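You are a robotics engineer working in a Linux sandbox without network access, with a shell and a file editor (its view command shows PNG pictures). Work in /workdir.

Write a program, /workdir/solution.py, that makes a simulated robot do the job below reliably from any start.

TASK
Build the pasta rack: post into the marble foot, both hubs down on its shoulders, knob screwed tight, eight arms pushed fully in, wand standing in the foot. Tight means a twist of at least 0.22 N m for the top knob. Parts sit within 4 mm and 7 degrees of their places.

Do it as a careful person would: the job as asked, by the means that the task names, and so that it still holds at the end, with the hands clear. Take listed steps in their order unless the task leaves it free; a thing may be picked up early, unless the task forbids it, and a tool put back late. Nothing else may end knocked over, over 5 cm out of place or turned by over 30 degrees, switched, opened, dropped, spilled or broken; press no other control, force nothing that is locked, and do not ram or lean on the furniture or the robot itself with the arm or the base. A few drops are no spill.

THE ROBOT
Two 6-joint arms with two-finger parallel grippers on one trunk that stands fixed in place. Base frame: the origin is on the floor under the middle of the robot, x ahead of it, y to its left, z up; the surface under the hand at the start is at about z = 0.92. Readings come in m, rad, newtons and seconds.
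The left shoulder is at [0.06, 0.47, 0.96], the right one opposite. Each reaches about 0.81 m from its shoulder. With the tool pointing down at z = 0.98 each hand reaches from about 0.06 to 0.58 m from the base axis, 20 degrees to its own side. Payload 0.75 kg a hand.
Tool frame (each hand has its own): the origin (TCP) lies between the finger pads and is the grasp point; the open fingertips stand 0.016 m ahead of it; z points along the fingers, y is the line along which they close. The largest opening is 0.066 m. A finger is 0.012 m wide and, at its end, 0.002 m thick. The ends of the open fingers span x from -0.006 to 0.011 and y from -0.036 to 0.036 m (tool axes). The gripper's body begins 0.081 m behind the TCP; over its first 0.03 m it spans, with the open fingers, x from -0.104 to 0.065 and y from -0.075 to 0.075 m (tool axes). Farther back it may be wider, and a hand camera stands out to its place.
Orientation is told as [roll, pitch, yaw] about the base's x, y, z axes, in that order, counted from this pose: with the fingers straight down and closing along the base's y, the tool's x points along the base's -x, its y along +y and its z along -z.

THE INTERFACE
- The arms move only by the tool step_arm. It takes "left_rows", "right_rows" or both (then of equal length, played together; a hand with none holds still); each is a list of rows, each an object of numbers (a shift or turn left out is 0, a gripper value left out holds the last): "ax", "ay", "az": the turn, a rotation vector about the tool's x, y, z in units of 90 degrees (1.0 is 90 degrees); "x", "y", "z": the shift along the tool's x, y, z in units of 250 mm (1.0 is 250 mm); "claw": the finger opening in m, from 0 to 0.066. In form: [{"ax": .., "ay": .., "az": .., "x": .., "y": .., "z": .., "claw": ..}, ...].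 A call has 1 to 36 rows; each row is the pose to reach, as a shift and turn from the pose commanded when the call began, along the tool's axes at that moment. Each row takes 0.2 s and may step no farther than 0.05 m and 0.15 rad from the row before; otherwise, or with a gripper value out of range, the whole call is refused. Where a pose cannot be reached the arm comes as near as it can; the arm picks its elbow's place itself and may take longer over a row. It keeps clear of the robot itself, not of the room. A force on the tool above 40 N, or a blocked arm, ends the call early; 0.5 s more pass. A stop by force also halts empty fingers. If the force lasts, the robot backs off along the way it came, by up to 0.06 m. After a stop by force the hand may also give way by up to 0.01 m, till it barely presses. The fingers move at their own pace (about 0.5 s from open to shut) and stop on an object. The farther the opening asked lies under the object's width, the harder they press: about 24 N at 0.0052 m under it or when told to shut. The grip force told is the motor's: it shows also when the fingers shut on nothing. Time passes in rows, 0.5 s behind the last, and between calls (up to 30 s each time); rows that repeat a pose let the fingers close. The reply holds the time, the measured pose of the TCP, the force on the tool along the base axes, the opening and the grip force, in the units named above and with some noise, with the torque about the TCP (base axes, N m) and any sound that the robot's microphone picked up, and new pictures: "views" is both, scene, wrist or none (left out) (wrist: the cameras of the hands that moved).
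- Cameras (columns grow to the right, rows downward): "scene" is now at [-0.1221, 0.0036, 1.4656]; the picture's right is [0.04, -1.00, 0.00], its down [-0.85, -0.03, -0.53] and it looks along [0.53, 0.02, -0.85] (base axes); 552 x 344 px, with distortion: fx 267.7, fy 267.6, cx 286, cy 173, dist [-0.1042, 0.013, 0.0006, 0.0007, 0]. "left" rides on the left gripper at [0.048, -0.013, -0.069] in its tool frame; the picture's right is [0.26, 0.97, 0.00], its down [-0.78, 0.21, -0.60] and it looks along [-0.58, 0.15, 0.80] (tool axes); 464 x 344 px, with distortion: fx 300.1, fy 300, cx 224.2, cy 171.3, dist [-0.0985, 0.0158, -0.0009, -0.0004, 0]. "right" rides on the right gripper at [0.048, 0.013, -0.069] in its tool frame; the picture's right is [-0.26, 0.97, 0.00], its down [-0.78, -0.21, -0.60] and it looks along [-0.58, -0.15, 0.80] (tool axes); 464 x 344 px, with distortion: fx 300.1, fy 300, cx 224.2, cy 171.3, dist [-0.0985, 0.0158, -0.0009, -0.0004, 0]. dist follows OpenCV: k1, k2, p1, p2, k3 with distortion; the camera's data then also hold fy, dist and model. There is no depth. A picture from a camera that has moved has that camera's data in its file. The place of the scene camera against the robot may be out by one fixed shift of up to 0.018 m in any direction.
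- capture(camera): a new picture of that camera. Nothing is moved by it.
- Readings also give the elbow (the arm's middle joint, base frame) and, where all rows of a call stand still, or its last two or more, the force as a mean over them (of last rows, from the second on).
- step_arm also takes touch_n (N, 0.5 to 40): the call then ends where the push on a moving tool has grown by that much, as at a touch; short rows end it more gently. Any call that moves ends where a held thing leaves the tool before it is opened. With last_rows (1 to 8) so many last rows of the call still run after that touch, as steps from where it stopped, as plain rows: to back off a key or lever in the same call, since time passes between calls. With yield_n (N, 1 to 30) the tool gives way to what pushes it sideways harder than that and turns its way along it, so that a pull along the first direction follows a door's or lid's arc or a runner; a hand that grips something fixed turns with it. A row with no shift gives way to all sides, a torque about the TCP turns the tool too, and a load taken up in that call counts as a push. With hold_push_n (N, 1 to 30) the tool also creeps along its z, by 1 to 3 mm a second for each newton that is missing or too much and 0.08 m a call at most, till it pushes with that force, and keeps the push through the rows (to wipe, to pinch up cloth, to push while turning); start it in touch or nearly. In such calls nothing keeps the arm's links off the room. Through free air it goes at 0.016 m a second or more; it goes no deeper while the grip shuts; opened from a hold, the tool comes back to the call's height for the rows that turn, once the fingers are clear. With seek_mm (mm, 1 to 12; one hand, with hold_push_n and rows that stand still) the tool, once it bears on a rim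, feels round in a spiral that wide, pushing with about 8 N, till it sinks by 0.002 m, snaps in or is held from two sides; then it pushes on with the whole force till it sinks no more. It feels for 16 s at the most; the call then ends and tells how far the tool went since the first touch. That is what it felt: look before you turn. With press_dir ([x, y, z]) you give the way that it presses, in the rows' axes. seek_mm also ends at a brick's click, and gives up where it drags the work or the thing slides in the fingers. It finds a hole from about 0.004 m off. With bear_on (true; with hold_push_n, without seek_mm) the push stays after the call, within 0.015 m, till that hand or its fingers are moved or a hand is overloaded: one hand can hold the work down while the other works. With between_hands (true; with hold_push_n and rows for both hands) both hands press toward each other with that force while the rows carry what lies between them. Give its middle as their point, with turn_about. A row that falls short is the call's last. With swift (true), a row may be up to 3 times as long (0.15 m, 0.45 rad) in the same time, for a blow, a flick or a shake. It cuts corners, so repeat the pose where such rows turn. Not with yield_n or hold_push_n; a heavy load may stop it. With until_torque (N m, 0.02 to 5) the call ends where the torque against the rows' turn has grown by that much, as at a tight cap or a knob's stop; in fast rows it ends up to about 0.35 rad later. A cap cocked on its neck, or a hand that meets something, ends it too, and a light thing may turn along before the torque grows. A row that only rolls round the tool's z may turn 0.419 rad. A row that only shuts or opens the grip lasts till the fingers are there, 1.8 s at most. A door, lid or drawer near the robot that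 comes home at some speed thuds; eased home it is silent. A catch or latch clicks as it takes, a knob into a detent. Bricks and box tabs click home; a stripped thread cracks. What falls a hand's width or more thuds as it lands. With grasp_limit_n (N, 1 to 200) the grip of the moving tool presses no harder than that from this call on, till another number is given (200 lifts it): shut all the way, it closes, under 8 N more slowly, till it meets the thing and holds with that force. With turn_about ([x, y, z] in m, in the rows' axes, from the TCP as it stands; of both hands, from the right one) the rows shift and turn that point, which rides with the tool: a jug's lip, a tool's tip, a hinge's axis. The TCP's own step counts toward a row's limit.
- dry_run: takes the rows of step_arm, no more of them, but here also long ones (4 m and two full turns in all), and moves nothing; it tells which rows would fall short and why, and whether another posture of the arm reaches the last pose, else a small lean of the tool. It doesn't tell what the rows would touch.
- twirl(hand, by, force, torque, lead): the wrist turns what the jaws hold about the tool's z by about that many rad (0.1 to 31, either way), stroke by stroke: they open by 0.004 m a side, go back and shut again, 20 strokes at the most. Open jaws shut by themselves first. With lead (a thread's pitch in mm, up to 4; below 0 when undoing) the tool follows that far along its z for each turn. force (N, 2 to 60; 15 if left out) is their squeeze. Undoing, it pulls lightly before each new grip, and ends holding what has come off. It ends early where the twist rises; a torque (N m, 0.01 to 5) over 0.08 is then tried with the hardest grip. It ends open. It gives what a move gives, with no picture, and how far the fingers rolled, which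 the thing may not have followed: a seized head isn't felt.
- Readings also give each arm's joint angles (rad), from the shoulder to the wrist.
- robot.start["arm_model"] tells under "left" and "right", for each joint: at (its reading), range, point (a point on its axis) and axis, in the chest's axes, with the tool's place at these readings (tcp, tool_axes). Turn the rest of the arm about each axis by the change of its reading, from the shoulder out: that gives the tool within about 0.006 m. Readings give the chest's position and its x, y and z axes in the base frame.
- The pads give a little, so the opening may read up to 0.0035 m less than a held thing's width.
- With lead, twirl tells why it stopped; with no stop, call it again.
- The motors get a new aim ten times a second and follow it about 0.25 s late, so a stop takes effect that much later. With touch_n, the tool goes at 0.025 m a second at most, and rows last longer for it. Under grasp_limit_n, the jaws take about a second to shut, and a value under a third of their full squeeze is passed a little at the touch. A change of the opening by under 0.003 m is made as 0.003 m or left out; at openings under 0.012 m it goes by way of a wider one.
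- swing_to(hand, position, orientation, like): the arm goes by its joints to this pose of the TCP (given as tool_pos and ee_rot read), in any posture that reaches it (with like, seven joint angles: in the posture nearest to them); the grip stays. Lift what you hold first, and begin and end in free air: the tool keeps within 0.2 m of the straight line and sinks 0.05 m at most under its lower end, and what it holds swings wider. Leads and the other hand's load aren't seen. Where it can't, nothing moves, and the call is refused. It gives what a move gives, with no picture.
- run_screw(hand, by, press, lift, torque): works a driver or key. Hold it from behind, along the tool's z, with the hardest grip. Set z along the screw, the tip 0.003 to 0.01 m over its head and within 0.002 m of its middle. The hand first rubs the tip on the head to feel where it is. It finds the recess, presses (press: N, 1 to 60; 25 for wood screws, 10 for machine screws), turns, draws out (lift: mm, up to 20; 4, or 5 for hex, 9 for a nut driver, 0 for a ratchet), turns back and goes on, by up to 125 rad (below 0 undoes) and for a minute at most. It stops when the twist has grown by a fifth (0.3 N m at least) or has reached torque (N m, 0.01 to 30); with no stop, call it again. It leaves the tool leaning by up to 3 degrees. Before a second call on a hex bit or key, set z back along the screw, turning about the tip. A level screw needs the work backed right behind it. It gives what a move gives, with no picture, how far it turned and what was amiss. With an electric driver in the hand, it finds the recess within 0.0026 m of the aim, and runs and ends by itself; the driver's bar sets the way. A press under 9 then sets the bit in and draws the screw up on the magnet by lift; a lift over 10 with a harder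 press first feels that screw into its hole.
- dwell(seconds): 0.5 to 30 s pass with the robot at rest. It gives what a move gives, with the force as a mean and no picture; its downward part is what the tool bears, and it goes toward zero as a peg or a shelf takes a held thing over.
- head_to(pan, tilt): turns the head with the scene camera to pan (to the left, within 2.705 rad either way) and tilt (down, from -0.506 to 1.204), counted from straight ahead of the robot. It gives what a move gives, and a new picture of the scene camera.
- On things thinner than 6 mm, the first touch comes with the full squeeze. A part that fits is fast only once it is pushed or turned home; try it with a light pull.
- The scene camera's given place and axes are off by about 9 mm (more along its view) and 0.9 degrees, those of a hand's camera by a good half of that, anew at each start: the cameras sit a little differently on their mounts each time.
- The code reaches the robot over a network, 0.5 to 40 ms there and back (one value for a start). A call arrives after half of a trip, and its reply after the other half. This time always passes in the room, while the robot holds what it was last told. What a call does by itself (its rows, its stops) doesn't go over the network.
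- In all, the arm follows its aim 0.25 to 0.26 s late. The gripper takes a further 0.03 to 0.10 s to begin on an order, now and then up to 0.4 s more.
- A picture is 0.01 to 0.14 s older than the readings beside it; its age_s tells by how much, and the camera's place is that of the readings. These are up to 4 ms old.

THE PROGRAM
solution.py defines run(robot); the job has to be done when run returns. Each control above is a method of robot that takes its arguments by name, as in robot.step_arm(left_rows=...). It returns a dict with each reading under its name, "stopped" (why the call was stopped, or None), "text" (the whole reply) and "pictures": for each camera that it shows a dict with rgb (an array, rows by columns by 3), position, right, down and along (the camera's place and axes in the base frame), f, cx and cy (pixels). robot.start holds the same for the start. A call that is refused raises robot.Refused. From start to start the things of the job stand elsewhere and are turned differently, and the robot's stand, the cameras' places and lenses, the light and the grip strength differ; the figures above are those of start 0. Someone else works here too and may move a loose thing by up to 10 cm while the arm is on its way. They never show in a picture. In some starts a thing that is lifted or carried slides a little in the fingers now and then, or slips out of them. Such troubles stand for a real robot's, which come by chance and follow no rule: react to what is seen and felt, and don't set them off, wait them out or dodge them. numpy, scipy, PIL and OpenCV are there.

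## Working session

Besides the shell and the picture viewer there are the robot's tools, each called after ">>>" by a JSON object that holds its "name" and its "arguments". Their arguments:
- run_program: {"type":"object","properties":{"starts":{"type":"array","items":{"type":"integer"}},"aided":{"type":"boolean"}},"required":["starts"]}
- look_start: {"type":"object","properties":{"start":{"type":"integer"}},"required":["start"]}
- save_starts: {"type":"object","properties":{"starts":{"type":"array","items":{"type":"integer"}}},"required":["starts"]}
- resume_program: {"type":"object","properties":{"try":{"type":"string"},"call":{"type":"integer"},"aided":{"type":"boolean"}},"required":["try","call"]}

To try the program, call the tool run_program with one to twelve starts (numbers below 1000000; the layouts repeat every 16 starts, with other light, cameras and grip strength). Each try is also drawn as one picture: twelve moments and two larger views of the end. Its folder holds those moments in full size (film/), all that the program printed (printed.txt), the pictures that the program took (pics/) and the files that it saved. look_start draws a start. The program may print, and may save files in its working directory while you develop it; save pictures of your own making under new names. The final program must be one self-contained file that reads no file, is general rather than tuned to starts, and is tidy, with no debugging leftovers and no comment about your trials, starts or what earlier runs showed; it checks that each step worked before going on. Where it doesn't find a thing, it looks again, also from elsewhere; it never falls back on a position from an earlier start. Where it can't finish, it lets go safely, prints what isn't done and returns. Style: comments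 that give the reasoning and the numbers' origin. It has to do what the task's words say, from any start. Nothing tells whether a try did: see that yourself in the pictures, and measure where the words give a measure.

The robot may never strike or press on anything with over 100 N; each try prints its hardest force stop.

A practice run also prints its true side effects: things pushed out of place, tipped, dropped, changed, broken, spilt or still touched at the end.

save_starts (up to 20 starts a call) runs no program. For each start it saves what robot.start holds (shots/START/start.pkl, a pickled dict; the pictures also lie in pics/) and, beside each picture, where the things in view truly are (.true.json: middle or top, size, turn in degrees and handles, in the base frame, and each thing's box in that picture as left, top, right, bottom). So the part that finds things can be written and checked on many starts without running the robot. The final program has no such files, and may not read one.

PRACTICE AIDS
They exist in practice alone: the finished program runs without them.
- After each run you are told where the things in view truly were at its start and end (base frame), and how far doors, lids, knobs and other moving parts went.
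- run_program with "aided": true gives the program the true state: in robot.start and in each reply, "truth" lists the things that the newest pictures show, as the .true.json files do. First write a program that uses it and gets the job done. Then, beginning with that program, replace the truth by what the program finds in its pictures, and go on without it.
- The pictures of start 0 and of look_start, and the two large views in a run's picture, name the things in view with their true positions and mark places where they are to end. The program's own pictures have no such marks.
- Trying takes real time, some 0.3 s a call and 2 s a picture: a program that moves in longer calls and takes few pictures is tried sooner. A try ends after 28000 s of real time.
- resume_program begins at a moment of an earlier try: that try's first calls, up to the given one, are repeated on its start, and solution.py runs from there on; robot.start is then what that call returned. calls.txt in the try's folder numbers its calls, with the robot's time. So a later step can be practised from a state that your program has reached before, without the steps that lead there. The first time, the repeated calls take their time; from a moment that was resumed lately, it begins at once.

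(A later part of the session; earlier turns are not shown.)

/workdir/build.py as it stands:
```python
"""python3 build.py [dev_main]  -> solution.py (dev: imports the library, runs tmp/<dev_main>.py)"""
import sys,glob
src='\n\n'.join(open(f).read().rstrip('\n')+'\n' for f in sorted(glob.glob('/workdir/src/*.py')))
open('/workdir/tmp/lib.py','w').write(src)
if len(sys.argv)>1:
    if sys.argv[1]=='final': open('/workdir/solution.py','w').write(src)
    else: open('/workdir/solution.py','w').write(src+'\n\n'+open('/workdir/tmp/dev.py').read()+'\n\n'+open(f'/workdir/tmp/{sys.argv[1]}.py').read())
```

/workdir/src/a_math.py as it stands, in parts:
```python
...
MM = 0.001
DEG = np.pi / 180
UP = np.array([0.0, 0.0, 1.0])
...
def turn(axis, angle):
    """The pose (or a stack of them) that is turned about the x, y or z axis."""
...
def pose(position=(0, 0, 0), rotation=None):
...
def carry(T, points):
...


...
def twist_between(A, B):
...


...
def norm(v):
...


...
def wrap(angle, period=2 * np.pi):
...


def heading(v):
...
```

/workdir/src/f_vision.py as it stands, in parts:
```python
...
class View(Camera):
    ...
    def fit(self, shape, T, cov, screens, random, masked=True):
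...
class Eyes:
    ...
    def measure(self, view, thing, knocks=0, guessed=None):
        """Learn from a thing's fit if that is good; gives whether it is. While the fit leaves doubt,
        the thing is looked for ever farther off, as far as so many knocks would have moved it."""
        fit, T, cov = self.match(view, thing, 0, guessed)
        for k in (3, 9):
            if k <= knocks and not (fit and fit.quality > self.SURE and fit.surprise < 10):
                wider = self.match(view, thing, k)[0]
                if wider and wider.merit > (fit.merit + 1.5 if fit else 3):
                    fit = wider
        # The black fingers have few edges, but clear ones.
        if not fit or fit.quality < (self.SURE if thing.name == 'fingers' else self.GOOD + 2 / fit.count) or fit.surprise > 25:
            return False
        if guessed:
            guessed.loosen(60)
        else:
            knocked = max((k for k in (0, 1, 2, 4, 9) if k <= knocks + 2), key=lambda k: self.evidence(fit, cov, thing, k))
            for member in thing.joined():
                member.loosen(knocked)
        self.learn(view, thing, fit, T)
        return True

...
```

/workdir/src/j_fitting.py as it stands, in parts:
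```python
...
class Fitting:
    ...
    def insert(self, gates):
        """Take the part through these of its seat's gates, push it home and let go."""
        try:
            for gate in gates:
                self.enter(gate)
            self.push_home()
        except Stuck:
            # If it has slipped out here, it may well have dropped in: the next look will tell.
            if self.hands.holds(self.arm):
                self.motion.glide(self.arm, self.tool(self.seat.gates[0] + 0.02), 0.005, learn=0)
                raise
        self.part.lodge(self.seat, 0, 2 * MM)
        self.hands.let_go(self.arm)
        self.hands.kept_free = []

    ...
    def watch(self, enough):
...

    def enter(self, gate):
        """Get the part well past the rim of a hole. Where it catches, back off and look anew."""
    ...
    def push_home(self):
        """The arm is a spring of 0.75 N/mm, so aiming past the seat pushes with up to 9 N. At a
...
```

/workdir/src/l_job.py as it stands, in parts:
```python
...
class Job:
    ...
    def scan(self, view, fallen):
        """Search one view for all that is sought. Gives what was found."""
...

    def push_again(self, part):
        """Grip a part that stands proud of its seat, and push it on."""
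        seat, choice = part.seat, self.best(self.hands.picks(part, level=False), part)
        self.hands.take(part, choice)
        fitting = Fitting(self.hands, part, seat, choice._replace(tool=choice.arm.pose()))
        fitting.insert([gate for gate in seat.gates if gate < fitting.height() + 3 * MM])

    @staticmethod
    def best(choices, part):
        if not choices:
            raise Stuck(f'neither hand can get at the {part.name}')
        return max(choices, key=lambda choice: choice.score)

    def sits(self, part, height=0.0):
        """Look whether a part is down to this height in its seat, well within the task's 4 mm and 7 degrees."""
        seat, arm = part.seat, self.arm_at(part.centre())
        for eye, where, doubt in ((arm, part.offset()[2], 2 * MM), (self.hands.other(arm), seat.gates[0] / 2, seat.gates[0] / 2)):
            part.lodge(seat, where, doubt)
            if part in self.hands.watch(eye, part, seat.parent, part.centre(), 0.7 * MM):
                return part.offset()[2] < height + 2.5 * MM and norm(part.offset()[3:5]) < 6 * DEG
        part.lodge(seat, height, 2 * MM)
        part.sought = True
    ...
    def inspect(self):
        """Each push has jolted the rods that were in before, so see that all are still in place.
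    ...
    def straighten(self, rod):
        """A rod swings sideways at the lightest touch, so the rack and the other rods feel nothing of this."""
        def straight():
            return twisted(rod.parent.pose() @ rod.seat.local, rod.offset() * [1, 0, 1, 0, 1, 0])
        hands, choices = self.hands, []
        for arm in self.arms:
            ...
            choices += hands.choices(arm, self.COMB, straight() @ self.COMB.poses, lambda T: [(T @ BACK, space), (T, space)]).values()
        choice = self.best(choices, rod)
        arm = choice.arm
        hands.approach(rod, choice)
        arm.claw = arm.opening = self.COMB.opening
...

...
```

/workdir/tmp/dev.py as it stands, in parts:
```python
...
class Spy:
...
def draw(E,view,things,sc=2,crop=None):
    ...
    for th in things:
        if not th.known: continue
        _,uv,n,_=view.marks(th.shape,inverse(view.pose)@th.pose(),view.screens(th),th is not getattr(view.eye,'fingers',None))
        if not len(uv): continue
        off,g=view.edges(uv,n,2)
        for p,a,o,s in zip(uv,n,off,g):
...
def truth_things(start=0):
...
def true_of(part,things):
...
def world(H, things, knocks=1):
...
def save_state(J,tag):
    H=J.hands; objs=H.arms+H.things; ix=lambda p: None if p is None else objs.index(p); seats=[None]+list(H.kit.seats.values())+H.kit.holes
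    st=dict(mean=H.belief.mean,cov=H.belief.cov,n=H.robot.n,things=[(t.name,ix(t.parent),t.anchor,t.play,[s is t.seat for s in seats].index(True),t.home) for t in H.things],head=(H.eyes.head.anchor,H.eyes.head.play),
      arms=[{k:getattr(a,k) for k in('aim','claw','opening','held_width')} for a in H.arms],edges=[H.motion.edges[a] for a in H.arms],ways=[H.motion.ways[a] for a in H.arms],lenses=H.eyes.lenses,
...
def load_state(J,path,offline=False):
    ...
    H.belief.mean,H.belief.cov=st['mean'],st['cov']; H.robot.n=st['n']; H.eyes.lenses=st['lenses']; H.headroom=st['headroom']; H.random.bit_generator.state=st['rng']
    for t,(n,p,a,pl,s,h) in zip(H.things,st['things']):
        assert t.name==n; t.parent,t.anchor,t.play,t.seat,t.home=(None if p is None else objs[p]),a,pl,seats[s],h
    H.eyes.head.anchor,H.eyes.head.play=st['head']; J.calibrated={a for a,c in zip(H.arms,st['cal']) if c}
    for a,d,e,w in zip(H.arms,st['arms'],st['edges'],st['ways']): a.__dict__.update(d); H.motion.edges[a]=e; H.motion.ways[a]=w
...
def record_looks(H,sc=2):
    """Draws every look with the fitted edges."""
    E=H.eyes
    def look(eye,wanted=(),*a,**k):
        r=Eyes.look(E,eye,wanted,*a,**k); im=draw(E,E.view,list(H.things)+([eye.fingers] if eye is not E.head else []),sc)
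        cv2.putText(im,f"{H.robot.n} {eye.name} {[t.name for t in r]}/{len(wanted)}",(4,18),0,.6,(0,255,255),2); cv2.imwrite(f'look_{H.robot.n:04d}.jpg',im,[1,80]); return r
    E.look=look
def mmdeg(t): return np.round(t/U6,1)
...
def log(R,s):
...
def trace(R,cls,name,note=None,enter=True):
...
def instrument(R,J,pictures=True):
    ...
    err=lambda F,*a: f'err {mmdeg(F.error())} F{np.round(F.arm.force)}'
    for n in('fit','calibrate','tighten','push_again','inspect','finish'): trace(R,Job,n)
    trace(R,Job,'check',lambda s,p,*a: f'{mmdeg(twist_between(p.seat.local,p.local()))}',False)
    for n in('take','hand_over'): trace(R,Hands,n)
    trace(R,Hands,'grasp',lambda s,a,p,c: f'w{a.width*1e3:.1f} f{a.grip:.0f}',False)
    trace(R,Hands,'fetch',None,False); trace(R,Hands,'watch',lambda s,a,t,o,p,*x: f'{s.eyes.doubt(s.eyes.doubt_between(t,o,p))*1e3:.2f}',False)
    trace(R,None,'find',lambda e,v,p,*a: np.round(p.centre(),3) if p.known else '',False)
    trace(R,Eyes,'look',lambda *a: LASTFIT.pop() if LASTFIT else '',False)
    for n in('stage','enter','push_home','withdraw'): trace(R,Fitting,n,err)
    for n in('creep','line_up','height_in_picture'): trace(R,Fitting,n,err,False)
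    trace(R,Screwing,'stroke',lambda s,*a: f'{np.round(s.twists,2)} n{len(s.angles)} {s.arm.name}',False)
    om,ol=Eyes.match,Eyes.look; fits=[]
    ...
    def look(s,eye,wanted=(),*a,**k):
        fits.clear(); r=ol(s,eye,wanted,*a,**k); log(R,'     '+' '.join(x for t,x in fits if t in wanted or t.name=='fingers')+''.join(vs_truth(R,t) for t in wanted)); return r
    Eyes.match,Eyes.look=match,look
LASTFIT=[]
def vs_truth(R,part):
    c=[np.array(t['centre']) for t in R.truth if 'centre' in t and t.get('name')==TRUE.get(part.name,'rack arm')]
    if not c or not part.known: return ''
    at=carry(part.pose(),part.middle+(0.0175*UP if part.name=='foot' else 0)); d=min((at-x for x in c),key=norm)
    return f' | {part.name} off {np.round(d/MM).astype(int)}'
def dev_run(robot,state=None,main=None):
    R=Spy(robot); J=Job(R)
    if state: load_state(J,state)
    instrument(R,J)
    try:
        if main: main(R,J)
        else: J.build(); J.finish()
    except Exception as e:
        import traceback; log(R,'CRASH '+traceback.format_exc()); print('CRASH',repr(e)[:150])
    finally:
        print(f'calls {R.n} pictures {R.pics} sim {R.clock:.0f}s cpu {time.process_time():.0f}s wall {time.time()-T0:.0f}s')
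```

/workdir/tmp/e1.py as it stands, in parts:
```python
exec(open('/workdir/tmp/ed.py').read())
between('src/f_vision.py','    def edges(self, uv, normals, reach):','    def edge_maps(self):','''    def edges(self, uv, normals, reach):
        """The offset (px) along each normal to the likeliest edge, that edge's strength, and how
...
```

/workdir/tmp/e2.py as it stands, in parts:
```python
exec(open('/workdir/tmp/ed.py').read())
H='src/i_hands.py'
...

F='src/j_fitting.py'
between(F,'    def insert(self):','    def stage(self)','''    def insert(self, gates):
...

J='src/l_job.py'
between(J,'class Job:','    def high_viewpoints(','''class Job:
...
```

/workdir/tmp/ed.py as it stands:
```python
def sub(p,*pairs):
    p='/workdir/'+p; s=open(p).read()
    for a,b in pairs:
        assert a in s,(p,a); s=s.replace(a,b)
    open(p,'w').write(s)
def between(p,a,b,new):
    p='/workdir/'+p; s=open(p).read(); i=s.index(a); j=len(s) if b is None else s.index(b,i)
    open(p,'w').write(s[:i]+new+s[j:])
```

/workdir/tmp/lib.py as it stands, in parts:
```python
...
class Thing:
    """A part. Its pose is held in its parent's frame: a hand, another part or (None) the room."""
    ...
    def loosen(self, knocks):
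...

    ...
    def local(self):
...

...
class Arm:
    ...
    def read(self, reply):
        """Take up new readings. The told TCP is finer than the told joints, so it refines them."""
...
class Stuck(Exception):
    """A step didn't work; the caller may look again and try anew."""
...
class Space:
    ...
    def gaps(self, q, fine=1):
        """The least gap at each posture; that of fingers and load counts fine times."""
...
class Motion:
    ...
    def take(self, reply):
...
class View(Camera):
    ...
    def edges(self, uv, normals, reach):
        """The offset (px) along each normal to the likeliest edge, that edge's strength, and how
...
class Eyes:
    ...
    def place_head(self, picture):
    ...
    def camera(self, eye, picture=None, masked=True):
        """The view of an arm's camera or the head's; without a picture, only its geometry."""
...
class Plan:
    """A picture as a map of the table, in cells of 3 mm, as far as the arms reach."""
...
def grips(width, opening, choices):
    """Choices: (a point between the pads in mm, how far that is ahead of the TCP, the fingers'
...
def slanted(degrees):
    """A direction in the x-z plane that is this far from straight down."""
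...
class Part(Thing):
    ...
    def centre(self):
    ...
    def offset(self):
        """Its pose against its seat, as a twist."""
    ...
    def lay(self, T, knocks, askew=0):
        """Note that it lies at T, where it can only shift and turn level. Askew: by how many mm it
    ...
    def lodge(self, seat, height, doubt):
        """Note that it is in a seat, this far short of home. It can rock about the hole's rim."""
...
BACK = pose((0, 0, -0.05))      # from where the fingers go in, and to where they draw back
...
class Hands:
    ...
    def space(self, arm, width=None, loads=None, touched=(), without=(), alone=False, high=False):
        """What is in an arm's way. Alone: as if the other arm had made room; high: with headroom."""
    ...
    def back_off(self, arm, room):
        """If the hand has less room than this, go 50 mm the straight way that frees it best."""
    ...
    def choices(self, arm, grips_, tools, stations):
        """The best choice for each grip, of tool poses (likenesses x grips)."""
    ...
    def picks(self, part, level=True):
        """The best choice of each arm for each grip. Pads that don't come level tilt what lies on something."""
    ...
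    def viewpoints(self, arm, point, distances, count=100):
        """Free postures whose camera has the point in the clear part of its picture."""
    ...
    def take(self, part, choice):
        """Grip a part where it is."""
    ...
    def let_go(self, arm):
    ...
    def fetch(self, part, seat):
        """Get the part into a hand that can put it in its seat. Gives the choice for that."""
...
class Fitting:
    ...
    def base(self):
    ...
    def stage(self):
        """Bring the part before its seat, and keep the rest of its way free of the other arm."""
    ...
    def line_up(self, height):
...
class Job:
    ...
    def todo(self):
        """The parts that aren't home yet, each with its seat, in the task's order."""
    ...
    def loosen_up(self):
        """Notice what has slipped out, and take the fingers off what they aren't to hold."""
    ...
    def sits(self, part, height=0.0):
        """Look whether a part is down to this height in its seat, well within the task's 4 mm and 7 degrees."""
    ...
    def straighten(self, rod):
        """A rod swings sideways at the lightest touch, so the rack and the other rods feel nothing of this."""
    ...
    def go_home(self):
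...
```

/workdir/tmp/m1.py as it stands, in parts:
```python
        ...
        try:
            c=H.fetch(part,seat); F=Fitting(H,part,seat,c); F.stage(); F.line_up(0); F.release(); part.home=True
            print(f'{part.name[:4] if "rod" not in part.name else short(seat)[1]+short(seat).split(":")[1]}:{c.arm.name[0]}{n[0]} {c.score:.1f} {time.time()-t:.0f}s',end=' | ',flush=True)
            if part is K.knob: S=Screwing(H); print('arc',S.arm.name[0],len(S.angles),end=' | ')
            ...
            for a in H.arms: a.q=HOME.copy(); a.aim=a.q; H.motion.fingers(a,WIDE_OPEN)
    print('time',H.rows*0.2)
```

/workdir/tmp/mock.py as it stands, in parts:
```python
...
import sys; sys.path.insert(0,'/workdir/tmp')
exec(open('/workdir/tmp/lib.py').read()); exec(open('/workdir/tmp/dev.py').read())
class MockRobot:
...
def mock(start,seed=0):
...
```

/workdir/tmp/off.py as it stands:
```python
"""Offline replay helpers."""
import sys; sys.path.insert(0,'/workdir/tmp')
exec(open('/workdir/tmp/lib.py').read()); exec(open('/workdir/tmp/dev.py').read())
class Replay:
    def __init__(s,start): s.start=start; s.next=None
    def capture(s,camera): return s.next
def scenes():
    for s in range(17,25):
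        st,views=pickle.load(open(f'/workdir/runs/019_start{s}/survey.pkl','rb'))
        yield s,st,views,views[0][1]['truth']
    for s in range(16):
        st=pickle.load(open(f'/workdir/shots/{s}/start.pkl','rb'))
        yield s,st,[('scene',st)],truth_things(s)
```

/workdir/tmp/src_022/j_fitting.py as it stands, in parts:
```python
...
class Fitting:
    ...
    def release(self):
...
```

```bash
cd /workdir; cat > tmp/e3.py <<'E'
exec(open('/workdir/tmp/ed.py').read())
sub('src/j_fitting.py',('''                self.enter(gate)
            self.push_home()''','''                self.enter(gate)
            if not gates:
                self.watch(0.65 * MM)
            self.push_home()'''))
sub('src/l_job.py',('''        choice = self.best(choices, rod)
        arm = choice.arm
''','''        if not choices:
            return
        choice = max(choices, key=lambda choice: choice.score)
        arm = choice.arm
'''),
('''        seat, choice = part.seat, self.best(self.hands.picks(part, level=False), part)
''','''        seat, choice = part.seat, max(self.hands.picks(part, level=False), key=lambda choice: choice.score, default=None)
        if not choice:
            raise Stuck(f'neither hand can get at the {part.name}')
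'''),
('''    @staticmethod
    def best(choices, part):
        if not choices:
            raise Stuck(f'neither hand can get at the {part.name}')
        return max(choices, key=lambda choice: choice.score)

''',''))
D='tmp/dev.py'
sub(D,("off,g=view.edges(uv,n,2)","off,g,_=view.edges(uv,n,2)"),
("        if not th.known: continue\n        _,uv","        if th.missing: continue\n        _,uv"),
(".index(True),t.home) for",".index(True),t.home,t.sought) for"),
("for t,(n,p,a,pl,s,h) in zip(H.things,st['things']):\n        assert t.name==n;","for t,(n,p,a,pl,s,h,*so) in zip(H.things,st['things']):\n        assert t.name==n; t.sought=so[0] if so else a is None;"),
("    H.eyes.head.anchor,H.eyes.head.play=st['head'];","    H.eyes.head.sought=False; H.eyes.head.anchor,H.eyes.head.play=st['head'];"),
("    E=H.eyes\n    def look(","    E=H.eyes\n    def capture(eye):\n        E.view=Eyes.capture(E,eye); return E.view\n    E.capture=capture\n    def look("),
("for n in('fit','calibrate','tighten','push_again','inspect','finish'): trace(R,Job,n)","oi=Job.inspect\n    def inspect(s):\n        save_state(s,f'{R.n:04d}'); return oi(s)\n    Job.inspect=inspect\n    for n in('fit','calibrate','tighten','push_again','inspect','finish','straighten'): trace(R,Job,n)"),
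("trace(R,Job,'check',lambda s,p,*a: f'{mmdeg(twist_between(p.seat.local,p.local()))}',False)","trace(R,Job,'sits',lambda s,p,*a: f'{mmdeg(p.offset())}',False)"),
("for n in('take','hand_over'): trace(R,Hands,n)","for n in('take','hand_over','put_down'): trace(R,Hands,n)\n    ob=Hands.back_off\n    def back_off(s,arm,room):\n        n=R.n; g=s.space(arm).gaps(arm.q)[0]; ob(s,arm,room)\n        if R.n!=n: log(R,f'backed off {arm.name} gap {g*1e3:.0f}')\n    Hands.back_off=back_off"),
("trace(R,None,'find',lambda e,v,p,*a: np.round(p.centre(),3) if p.known else '',False)","of_=find\n    def find_(e,v,p,fallen=False):\n        r=of_(e,v,p,fallen); log(R,f'find {v.eye.name} {p.name} {fallen} -> {r} '+(f'{np.round(p.centre(),3)} z{np.round(p.pose()[:3,2],2)}'+vs_truth(R,p) if r else ''))\n        if fallen: cv2.imwrite(f'look_{R.n:04d}.jpg',draw(e,v,e.things,1.5),[1,80])\n        return r\n    globals()['find']=find_"),
("for n in('stage','enter','push_home','withdraw')","for n in('stage','enter','push_home')"),
("    trace(R,Screwing,'stroke',lambda s,*a: f'{np.round(s.twists,2)} n{len(s.angles)} {s.arm.name}',False)","    trace(R,Screwing,'stroke',lambda s,*a: f'n{len(s.angles)} {s.arm.name}',False)"),
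("    Eyes.match,Eyes.look=match,look\n","""    Eyes.match,Eyes.look=match,look
    oe=Eyes.learn; olo=Thing.loosen; ome=Eyes.measure
    def measure(s,view,thing,knocks=0,guessed=None):
        ks=[]; Thing.loosen=lambda t,k:(ks.append(k),olo(t,k))
        try: r=ome(s,view,thing,knocks,guessed)
        finally: Thing.loosen=olo
        if ks and ks[0] and not guessed: fits.append((thing if knocks else view.eye.fingers,f'K{ks[0]}({thing.name})'))
        return r
    Eyes.measure=measure
"""),
("    instrument(R,J)\n","""    instrument(R,J)
    class T(ValueError): pass
    ob=J.build
    def prn(*a):
        import traceback; e=sys.exc_info()[1]
        if e is not None and not isinstance(e,Stuck): log(R,'ODD '+traceback.format_exc())
        log(R,'PRINT '+' '.join(map(str,a))); __builtins__['print'](*[str(x)[:110] for x in a]) if isinstance(__builtins__,dict) else __builtins__.print(*[str(x)[:110] for x in a])
    globals()['print']=prn
"""),
)
E
python3 tmp/e3.py && python3 build.py && cat tmp/mock.py; cat > tmp/o9.py <<'E'
exec(open('/workdir/tmp/off.py').read())
bad=0
for s,st,views,truth in scenes():
    R=Replay(st); R.Refused=KeyError; J=Job(R); H=J.hands; E=H.eyes; K=H.kit; r=views[0][1]; H.motion.take(r); E.place_head(r['pictures']['scene'])
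    v=E.camera(E.head,r['pictures']['scene']); t=time.time(); J.scan(v,[]); t=time.time()-t
    errs={p.name:None if p.missing else (p.centre()-carry(true_of(p,truth),p.middle))[:2]*1e3 for p in K.parts}
    m=np.median([e for e in errs.values() if e is not None],0)
    yaw=wrap(heading(K.foot.pose()[:3,0])-heading(true_of(K.foot,truth)[:3,0]))/DEG if K.foot.known else 0
    line=f'{s} {t:.0f}s yaw {yaw:.0f} '+' '.join(f'{n}:{"-" if e is None else round(norm(e-m))}' for n,e in errs.items() if e is None or norm(e-m)>14)
    if s>=17:
        fq=[];om=E.match
        def match(view,th,*a,**k):
            r=om(view,th,*a,**k)
            if r[0] and th.name=='fingers': fq.append(r[0].quality)
            return r
        E.match=match; oks=[]
        for i,(cam,r) in enumerate(views[1:]):
            a=H.arms[cam=='right']; H.motion.take(r); R.next=r
            oks.append(len(E.look(a,[[K.foot,K.foot,K.pale,K.foot,K.knob,K.foot,K.foot,K.rods[3],K.foot,K.rods[3]][i]],0)))
        line+=f' looks {"".join(map(str,oks))} fingers {min(fq):.2f} {np.median(fq):.2f} err '+str([np.round((p.centre()-carry(true_of(p,truth),p.middle))*1e3)[:2].astype(int).tolist() for p in (K.foot,K.post,K.pale,K.dark,K.knob,K.rods[0],K.rods[7])])
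    print(line,flush=True)
E
python3 tmp/o9.py
```

```text
"""Kinematic mock: perfect robot, perfect eyes. Checks the planner."""
import sys; sys.path.insert(0,'/workdir/tmp')
exec(open('/workdir/tmp/lib.py').read()); exec(open('/workdir/tmp/dev.py').read())
class MockRobot:
    def __init__(s,start): s.start=pickle.load(open(f'/workdir/shots/{start}/start.pkl','rb'))
def mock(start,seed=0):
    J=Job(MockRobot(start%16)); H=J.hands; M=H.motion; H.rows=0
    rnd=np.random.default_rng(seed+start)
    for a in H.arms:
        known_cal(a); H.belief.mean[a.offsets]=rnd.normal(size=6)*np.array([1,.5,.5,3,3,3.5])*DEG
    def setw(a,wd):
        a.width=wd
        a.fingers.shape=fingers_shape(wd)
    def follow(arm,path,hold=0,**kw):
        arm.q=np.array(path[-1]); arm.aim=arm.q; H.rows+=len(path)+hold+2.5
        if arm.claw>0: setw(arm,arm.claw)
    M.follow=follow
    def fingers(arm,width,rows=3,**kw):
        arm.claw=width; H.rows+=5
        if width>0: setw(arm,width)
    M.fingers=fingers
    og=H.grasp
    def grasp(arm,part,choice):
        setw(arm,choice.grips.width-1.5*MM); og(arm,part,choice)
    H.grasp=grasp
    H.eyes.look=lambda eye,wanted=(),knocks=0: list(wanted)
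    H.glance=lambda: None
    H.eyes.doubt=lambda rows: 0
    for a in H.arms: a.q=HOME.copy(); a.aim=a.q
    return J
17 9s yaw 1  looks 1111111111 fingers 0.84 0.91 err [[3, 6], [1, 5], [1, 6], [1, 6], [2, 6], [4, 5], [6, 4]]
18 8s yaw 1  looks 1111111111 fingers 0.80 0.92 err [[-8, -7], [-5, -4], [-4, -6], [-7, -6], [-2, -6], [-8, -7], [-11, -8]]
19 9s yaw -1  looks 1111111111 fingers 0.87 0.90 err [[2, 2], [0, 2], [1, 3], [0, 4], [1, 3], [2, 1], [3, 1]]
20 9s yaw -0  looks 1111111111 fingers 0.87 0.90 err [[5, 0], [4, 0], [5, -1], [5, 0], [6, 0], [4, -2], [2, -3]]
21 8s yaw -0  looks 1111111111 fingers 0.83 0.93 err [[3, 0], [2, 2], [3, 1], [2, 0], [2, 2], [2, -1], [2, -2]]
22 9s yaw 0  looks 1111111111 fingers 0.86 0.93 err [[2, -1], [1, -1], [2, 0], [2, -1], [2, 0], [2, -1], [3, -2]]
23 9s yaw -1  looks 1111111111 fingers 0.82 0.93 err [[0, 0], [2, 2], [2, 1], [1, 3], [3, 1], [0, -2], [-4, -1]]
24 9s yaw 0 rod 2:32 rod 3:32 rod 4:32 rod 5:32 rod 6:32 rod 7:32 rod 8:32 looks 1111111111 fingers 0.85 0.91 err [[-2, 4], [-3, 5], [-3, 5], [-3, 5], [-4, 6], [0, 4], [0, 3]]
0 8s yaw -1 
1 8s yaw 0 
2 9s yaw 1 
3 9s yaw -0 
4 9s yaw 1 
5 9s yaw -0 
6 8s yaw -0 
7 9s yaw 0 rod 2:32 rod 3:32 rod 4:32 rod 5:32 rod 6:32 rod 7:32 rod 8:32
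8 9s yaw -0 
9 8s yaw -1 
10 9s yaw 0 foot:-
11 8s yaw -0 rod 3:30 rod 5:30 rod 6:30 rod 7:30
12 9s yaw 1 
13 9s yaw -1 post:17 pale hub:17 knob:21
14 8s yaw -0 
15 8s yaw -1 rod 1:30 rod 2:30 rod 3:30 rod 4:30 rod 5:31 rod 6:31 rod 7:30
```

```bash
cd /workdir; cat > tmp/o10.py <<'E'
exec(open('/workdir/tmp/off.py').read())
for s,st,views,truth in scenes():
    if s not in(7,10,11,15): continue
    R=Replay(st); R.Refused=KeyError; J=Job(R); H=J.hands; E=H.eyes; K=H.kit; r=views[0][1]; H.motion.take(r); E.place_head(r['pictures']['scene'])
    v=E.camera(E.head,r['pictures']['scene'])
    if s==10:
        om=E.match
        def match(view,th,*a,**k):
            r=om(view,th,*a,**k)
            if r[0] and th is K.foot: print(th.centre(),round(r[0].quality,2),r[0].count,round(r[0].surprise))
            return r
        E.match=match; od=Plan.darkness; Plan.darkness=lambda s,p:(print(round(od(s,p),2)),od(s,p))[1]
    J.scan(v,[]); Plan.darkness=od if s==10 else Plan.darkness
    tr=np.array([t['centre'] for t in truth if t['name']=='rack arm']); print(s,(np.mean([r.centre() for r in K.rods],0)-tr.mean(0))*1e3,(K.post.centre()-carry(true_of(K.post,truth),K.post.middle))*1e3)
    if s==10: cv2.imwrite('tmp/a.png',draw(E,v,K.parts,1.6))
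E
python3 tmp/o10.py
```

```text
7 [15.1  18.47 -0.28] [12.08 20.76  0.  ]
[ 0.41 -0.01  0.92] 0.82 98 31
[ 0.41 -0.01  0.92] 0.78 102 27
[0.6  0.33 0.92] 0.48 113 14
[0.6  0.33 0.92] 0.49 111 14
[ 0.38 -0.02  0.92] 0.76 102 65
[ 0.38 -0.02  0.92] 0.78 98 66
[0.57 0.33 0.92] 0.55 113 60
[0.57 0.33 0.92] 0.55 113 61
[ 0.43 -0.01  0.92] 0.31 89 9
[ 0.43 -0.01  0.92] 0.37 88 26
[ 0.41 -0.01  0.92] 0.8 98 30
[ 0.41 -0.01  0.92] 0.78 102 27
[ 0.38 -0.02  0.92] 0.78 98 66
[ 0.38 -0.02  0.92] 0.76 102 65
[0.6  0.33 0.92] 0.49 111 14
0.0
0.0
0.01
-0.01
[0.6  0.33 0.92] 0.47 113 1
10 [-18.19   3.17  -0.28] [-16.52   7.     0.  ]
11 [ -0.62 -16.79  -0.29] [ -5.  -13.5   0. ]
15 [ -1.52 -21.93  -0.28] [  4.24 -19.19  -0.  ]
```

```bash
cd /workdir; python3 - <<'E'
exec(open('/workdir/tmp/ed.py').read())
sub('src/f_vision.py',("""        if not fit or fit.quality < (self.SURE if thing.name == 'fingers' else self.GOOD + 2 / fit.count) or fit.surprise > 25:
            return False
        if guessed:
            guessed.loosen(60)
""","""        if not fit or fit.quality < (self.SURE if thing.name == 'fingers' else self.GOOD + 2 / fit.count):
            return False
        if guessed:
            guessed.loosen(60)
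        elif fit.surprise > 25:
            return False
"""))
sub('tmp/mock.py',("class MockRobot:\n","class MockRobot:\n    Refused=KeyError\n"))
sub('tmp/m1.py',("F.line_up(0); F.release(); part.home=True","F.line_up(0); nv=len(H.viewpoints(F.eye,carry(F.base(),seat.mouth),(0.14,0.26))); part.lodge(seat,0,1e-4); H.let_go(F.arm); H.kept_free=[]; J.loosen_up(); J.sits(part); part.home=True"),
("{c.score:.1f} {time.time()-t:.0f}s'","{c.score:.1f}{\" v%d\"%nv if nv<15 else \"\"}'"),
("    print('time',H.rows*0.2)","""    oa=H.approach; out=[]
    def ap(p,c): out.append(f'{c.arm.name[0]}{c.grip//2//19}:{c.score:.1f}'); oa(p,c)
    H.approach=ap
    for rod in K.rods:
        try: J.sits(rod); n0=len(out); J.straighten(rod); out+=['none']*(len(out)==n0)
        except Stuck as e: out.append(f'FAIL {e}')
    J.go_home(); print('comb',*out,'time',round(H.rows*0.2))"""))
E
python3 build.py; (timeout 570 python3 tmp/m1.py 12 13 14 > tmp/m_a.txt 2>&1 & timeout 570 python3 tmp/m1.py 15 0 9 > tmp/m_b.txt 2>&1; wait); cat tmp/m_a.txt tmp/m_b.txt
```

```text
 12 foot [ 0.46 -0.02] 82
post:l0 2.0 v10 | pale:r1 2.3 | dark:r1 2.6 | knob:r0 2.6 | arc r 18 | d37:l1 2.5 | p82:l1 2.5 | p-8:r0 2.4 | d127:r0 2.4 | d-53:r0 2.5 | p172:r0 2.5 | p-98:r0 2.1 | d-143:r0 1.7 | wand:l1 1.6 v0 | comb none l2:2.7 none l2:2.8 none l2:2.9 r2:2.9 r2:2.9 time 817

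 13 foot [ 0.37 -0.01] 50
post:l0 2.1 | pale:r1 2.3 | dark:r1 2.4 | knob:l0 1.5 | arc r 24 | p50:l1 2.3 | d5:r0 2.4 | d95:l1 2.4 | p-40:r0 2.5 | p140:r0 2.4 | d-85:r0 2.4 | d-175:r0 2.4 | p-130:l1 2.4 | wand:r0 1.6 v11 | comb l0:0.9 none l2:2.9 none l2:2.8 r2:3.0 l2:2.3 r2:2.8 time 819

 14 foot [ 0.41 -0.04] -93
post:l0 2.0 | pale:r1 2.4 | dark:r1 2.6 | knob:l0 2.7 | arc r 25 | d42:l1 2.4 | p87:l1 2.6 | p-3:r0 2.5 | d132:r0 2.4 | d-48:r0 2.3 | p177:r0 2.5 | p-93:r0 2.2 | d-138:r0 1.9 | wand:r0 2.2 | comb none l2:2.9 none l2:2.8 none r2:2.6 r2:2.9 r2:2.9 time 731

 15 foot [ 0.41 -0.  ] -101
post:l0 2.1 v13 | pale:r1 2.3 | dark:r1 2.7 | knob:l0 2.5 | arc l 21 | d34:l1 2.3 | p79:l1 2.6 | p-11:r0 2.4 | d124:r0 2.2 | d-56:r0 2.6 | p169:r0 2.4 | p-101:r0 2.1 | d-146:r0 2.1 | wand:r0 2.3 v12 | comb none l2:2.8 none l2:2.8 r0:0.8 l2:2.7 r2:3.0 r2:2.9 time 790

 0 foot [0.38 0.  ] 16
post:l0 2.0 | pale:r1 2.3 | dark:r1 2.6 | knob:l0 1.7 | arc l 23 | d61:l1 2.4 | p16:l1 2.5 | p106:r0 2.4 | d-29:r0 2.5 | d151:r0 2.5 | p-74:r0 2.5 | p-164:r0 2.3 | d-119:r0 0.9 | wand:r0 1.6 v4 | comb l2:2.8 none l2:2.8 none l2:2.8 r2:2.9 r2:2.6 r2:2.9 time 791

 9 foot [ 0.41 -0.  ] -157
post:l0 2.1 | pale:r1 2.3 | dark:r1 2.7 | knob:l0 2.7 | arc r 20 | p23:l1 2.6 | d68:l1 2.6 | d-22:r0 2.3 | p113:r0 2.5 | p-67:r0 2.4 | d158:r0 2.4 | d-112:r0 1.8 | p-157:r0 2.3 | wand:r0 2.1 v8 | comb none l2:2.8 none l2:2.8 r2:2.7 l2:2.8 r2:2.9 r2:2.9 time 822
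```

```bash
cd /workdir; cat > tmp/m4.py <<'E'
exec(open('/workdir/tmp/mock.py').read())
for st in map(int,sys.argv[1:]):
    J=mock(st); H=J.hands; K=world(H,truth_things(st%16)); H.headroom=0.042
    if st>=16: K.foot.lay(K.foot.pose()@turn('z',np.random.default_rng(st).uniform(0,7)),1)
    for p,s in J.todo()[:4]: p.lodge(s,0,1e-4); p.home=True
    for p,s in J.todo()[:-1]: p.lodge(s,0,1e-4); p.home=True
    line=f'{st} x{K.foot.pose()[0,3]:.2f} '
    for tilts in((0,),(0,30,-30),(0,30,-30,50,-50)):
        G=grips(13,32,[((0,0,z),5,carry(turn('z',t*DEG),slanted(a)),turn('z',t*DEG)[:3,1],(55-z)/60+abs(t)/100) for z in(5,30,55) for a in range(-135,136,15) for t in tilts]); out=[]
        for rod in K.rods[:4]:
            cs=[]
            for arm in H.arms:
                sp=H.space(arm,G.opening,(),touched=[rod],alone=True); cs+=H.choices(arm,G,rod.pose()@G.poses,lambda T:[(T@BACK,sp),(T,sp)]).values()
            c=max(cs,key=lambda c:c.score,default=None); out.append(f'{c.score:.1f}/z{G.poses[c.grip][2,3]*1e3:.0f}' if c else '-')
        line+=' '.join(out)+' | '
    part,seat=J.todo()[0]
    try:
        c=H.fetch(part,seat); F=Fitting(H,part,seat,c); F.stage(); pt=carry(F.base(),seat.mouth+0.03*UP)
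        line+=f'wand {c.arm.name[0]}{c.score:.1f} '
        for hr in(0.042,0):
            H.headroom=hr; line+=str([len(H.viewpoints(F.eye,pt,d)) for d in((0.14,0.26),(0.2,0.42))])
    except Stuck as e: line+=f'FAIL {e}'
    print(line,flush=True)
E
(timeout 570 python3 tmp/m4.py 0 1 2 3 4 5 6 7 28 44 > tmp/m_a.txt 2>&1 & timeout 570 python3 tmp/m4.py 8 9 10 11 12 13 14 15 60 76 > tmp/m_b.txt 2>&1; wait); cat tmp/m_a.txt tmp/m_b.txt
```

```text
0 x0.38 2.6/z60 - 2.9/z59 - | 2.6/z60 - 2.9/z59 - | 2.6/z60 2.2/z55 2.9/z59 2.2/z54 | wand r1.6 [6, 100][29, 100]
1 x0.43 2.6/z60 - 2.8/z60 - | 2.6/z60 - 2.8/z60 - | 2.6/z60 - 2.8/z60 1.7/z52 | wand l1.6 [6, 67][20, 100]
2 x0.43 - 2.8/z60 - 2.8/z59 | - 2.8/z60 - 2.8/z59 | 2.1/z58 2.8/z60 1.1/z52 2.8/z59 | wand l1.8 [19, 100][56, 100]
3 x0.40 0.0/z9 - 2.8/z60 - | 2.3/z58 - 2.8/z60 - | 2.3/z58 1.7/z52 2.8/z60 2.3/z55 | wand l2.0 [5, 54][22, 97]
4 x0.38 1.8/z59 - 2.8/z59 - | 2.4/z59 - 2.8/z59 - | 2.4/z59 1.8/z30 2.8/z59 2.2/z55 | wand l2.2 [5, 65][14, 99]
5 x0.40 - 2.8/z60 - 2.8/z59 | - 2.8/z60 - 2.8/z59 | 2.2/z54 2.8/z60 - 2.8/z59 | wand r2.2 [15, 100][60, 100]
6 x0.42 - 2.8/z60 - 2.8/z59 | 1.4/z34 2.8/z60 - 2.8/z59 | 2.2/z59 2.8/z60 1.7/z52 2.8/z59 | wand l1.9 [1, 62][16, 100]
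7 x0.37 2.5/z60 - 2.9/z59 - | 2.5/z60 - 2.9/z59 - | 2.5/z60 2.2/z55 2.9/z59 2.2/z55 | wand l2.2 [4, 88][25, 100]
28 x0.46 - - 2.8/z60 - | 1.9/z60 - 2.8/z60 - | 2.3/z59 - 2.8/z60 0.9/z4 | wand l1.5 [1, 100][14, 100]
44 x0.46 - 2.8/z60 - 2.8/z59 | - 2.8/z60 - 2.8/z59 | 2.2/z54 2.8/z60 - 2.8/z59 | wand l2.3 [20, 100][42, 100]
8 x0.40 2.5/z60 - 2.9/z59 - | 2.5/z59 - 2.9/z59 - | 2.5/z59 2.2/z54 2.9/z59 -0.1/z4 | wand r1.4 [3, 94][12, 100]
9 x0.41 - 2.7/z60 - 2.8/z59 | - 2.7/z60 - 2.8/z59 | 2.1/z54 2.7/z60 - 2.8/z59 | wand r2.1 [15, 100][65, 100]
10 x0.43 - - 2.8/z60 - | 1.7/z59 - 2.8/z60 - | 2.2/z59 1.3/z52 2.8/z60 2.2/z54 | wand r1.6 [0, 86][6, 100]
11 x0.42 - 2.8/z60 - 2.9/z59 | - 2.8/z60 - 2.9/z59 | 2.1/z58 2.8/z60 1.7/z52 2.9/z59 | wand r2.2 [27, 100][27, 100]
12 x0.46 - 2.8/z60 - 2.8/z59 | - 2.8/z60 - 2.8/z59 | 1.3/z58 2.8/z60 0.8/z4 2.8/z59 | wand l1.6 [2, 85][10, 100]
13 x0.37 0.8/z10 - 2.8/z60 - | 1.9/z60 - 2.8/z60 - | 2.3/z59 - 2.8/z60 2.2/z59 | wand r1.6 [25, 100][76, 100]
14 x0.41 - 2.8/z60 - 2.8/z59 | 1.4/z56 2.8/z60 - 2.8/z59 | 2.1/z59 2.8/z60 1.4/z54 2.8/z59 | wand r2.2 [22, 100][65, 100]
15 x0.41 - 2.8/z60 - 2.8/z59 | 0.5/z9 2.8/z60 - 2.8/z59 | 2.1/z58 2.8/z60 1.7/z52 2.8/z59 | wand r2.3 [20, 100][76, 100]
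60 x0.46 - 2.7/z60 - 2.8/z59 | - 2.7/z60 - 2.8/z59 | 1.7/z29 2.7/z60 - 2.8/z59 | wand l2.3 [13, 100][41, 100]
76 x0.46 - - 2.8/z60 - | - - 2.8/z60 - | 2.2/z54 - 2.8/z60 1.7/z52 | wand l1.5 [4, 100][17, 100]
```

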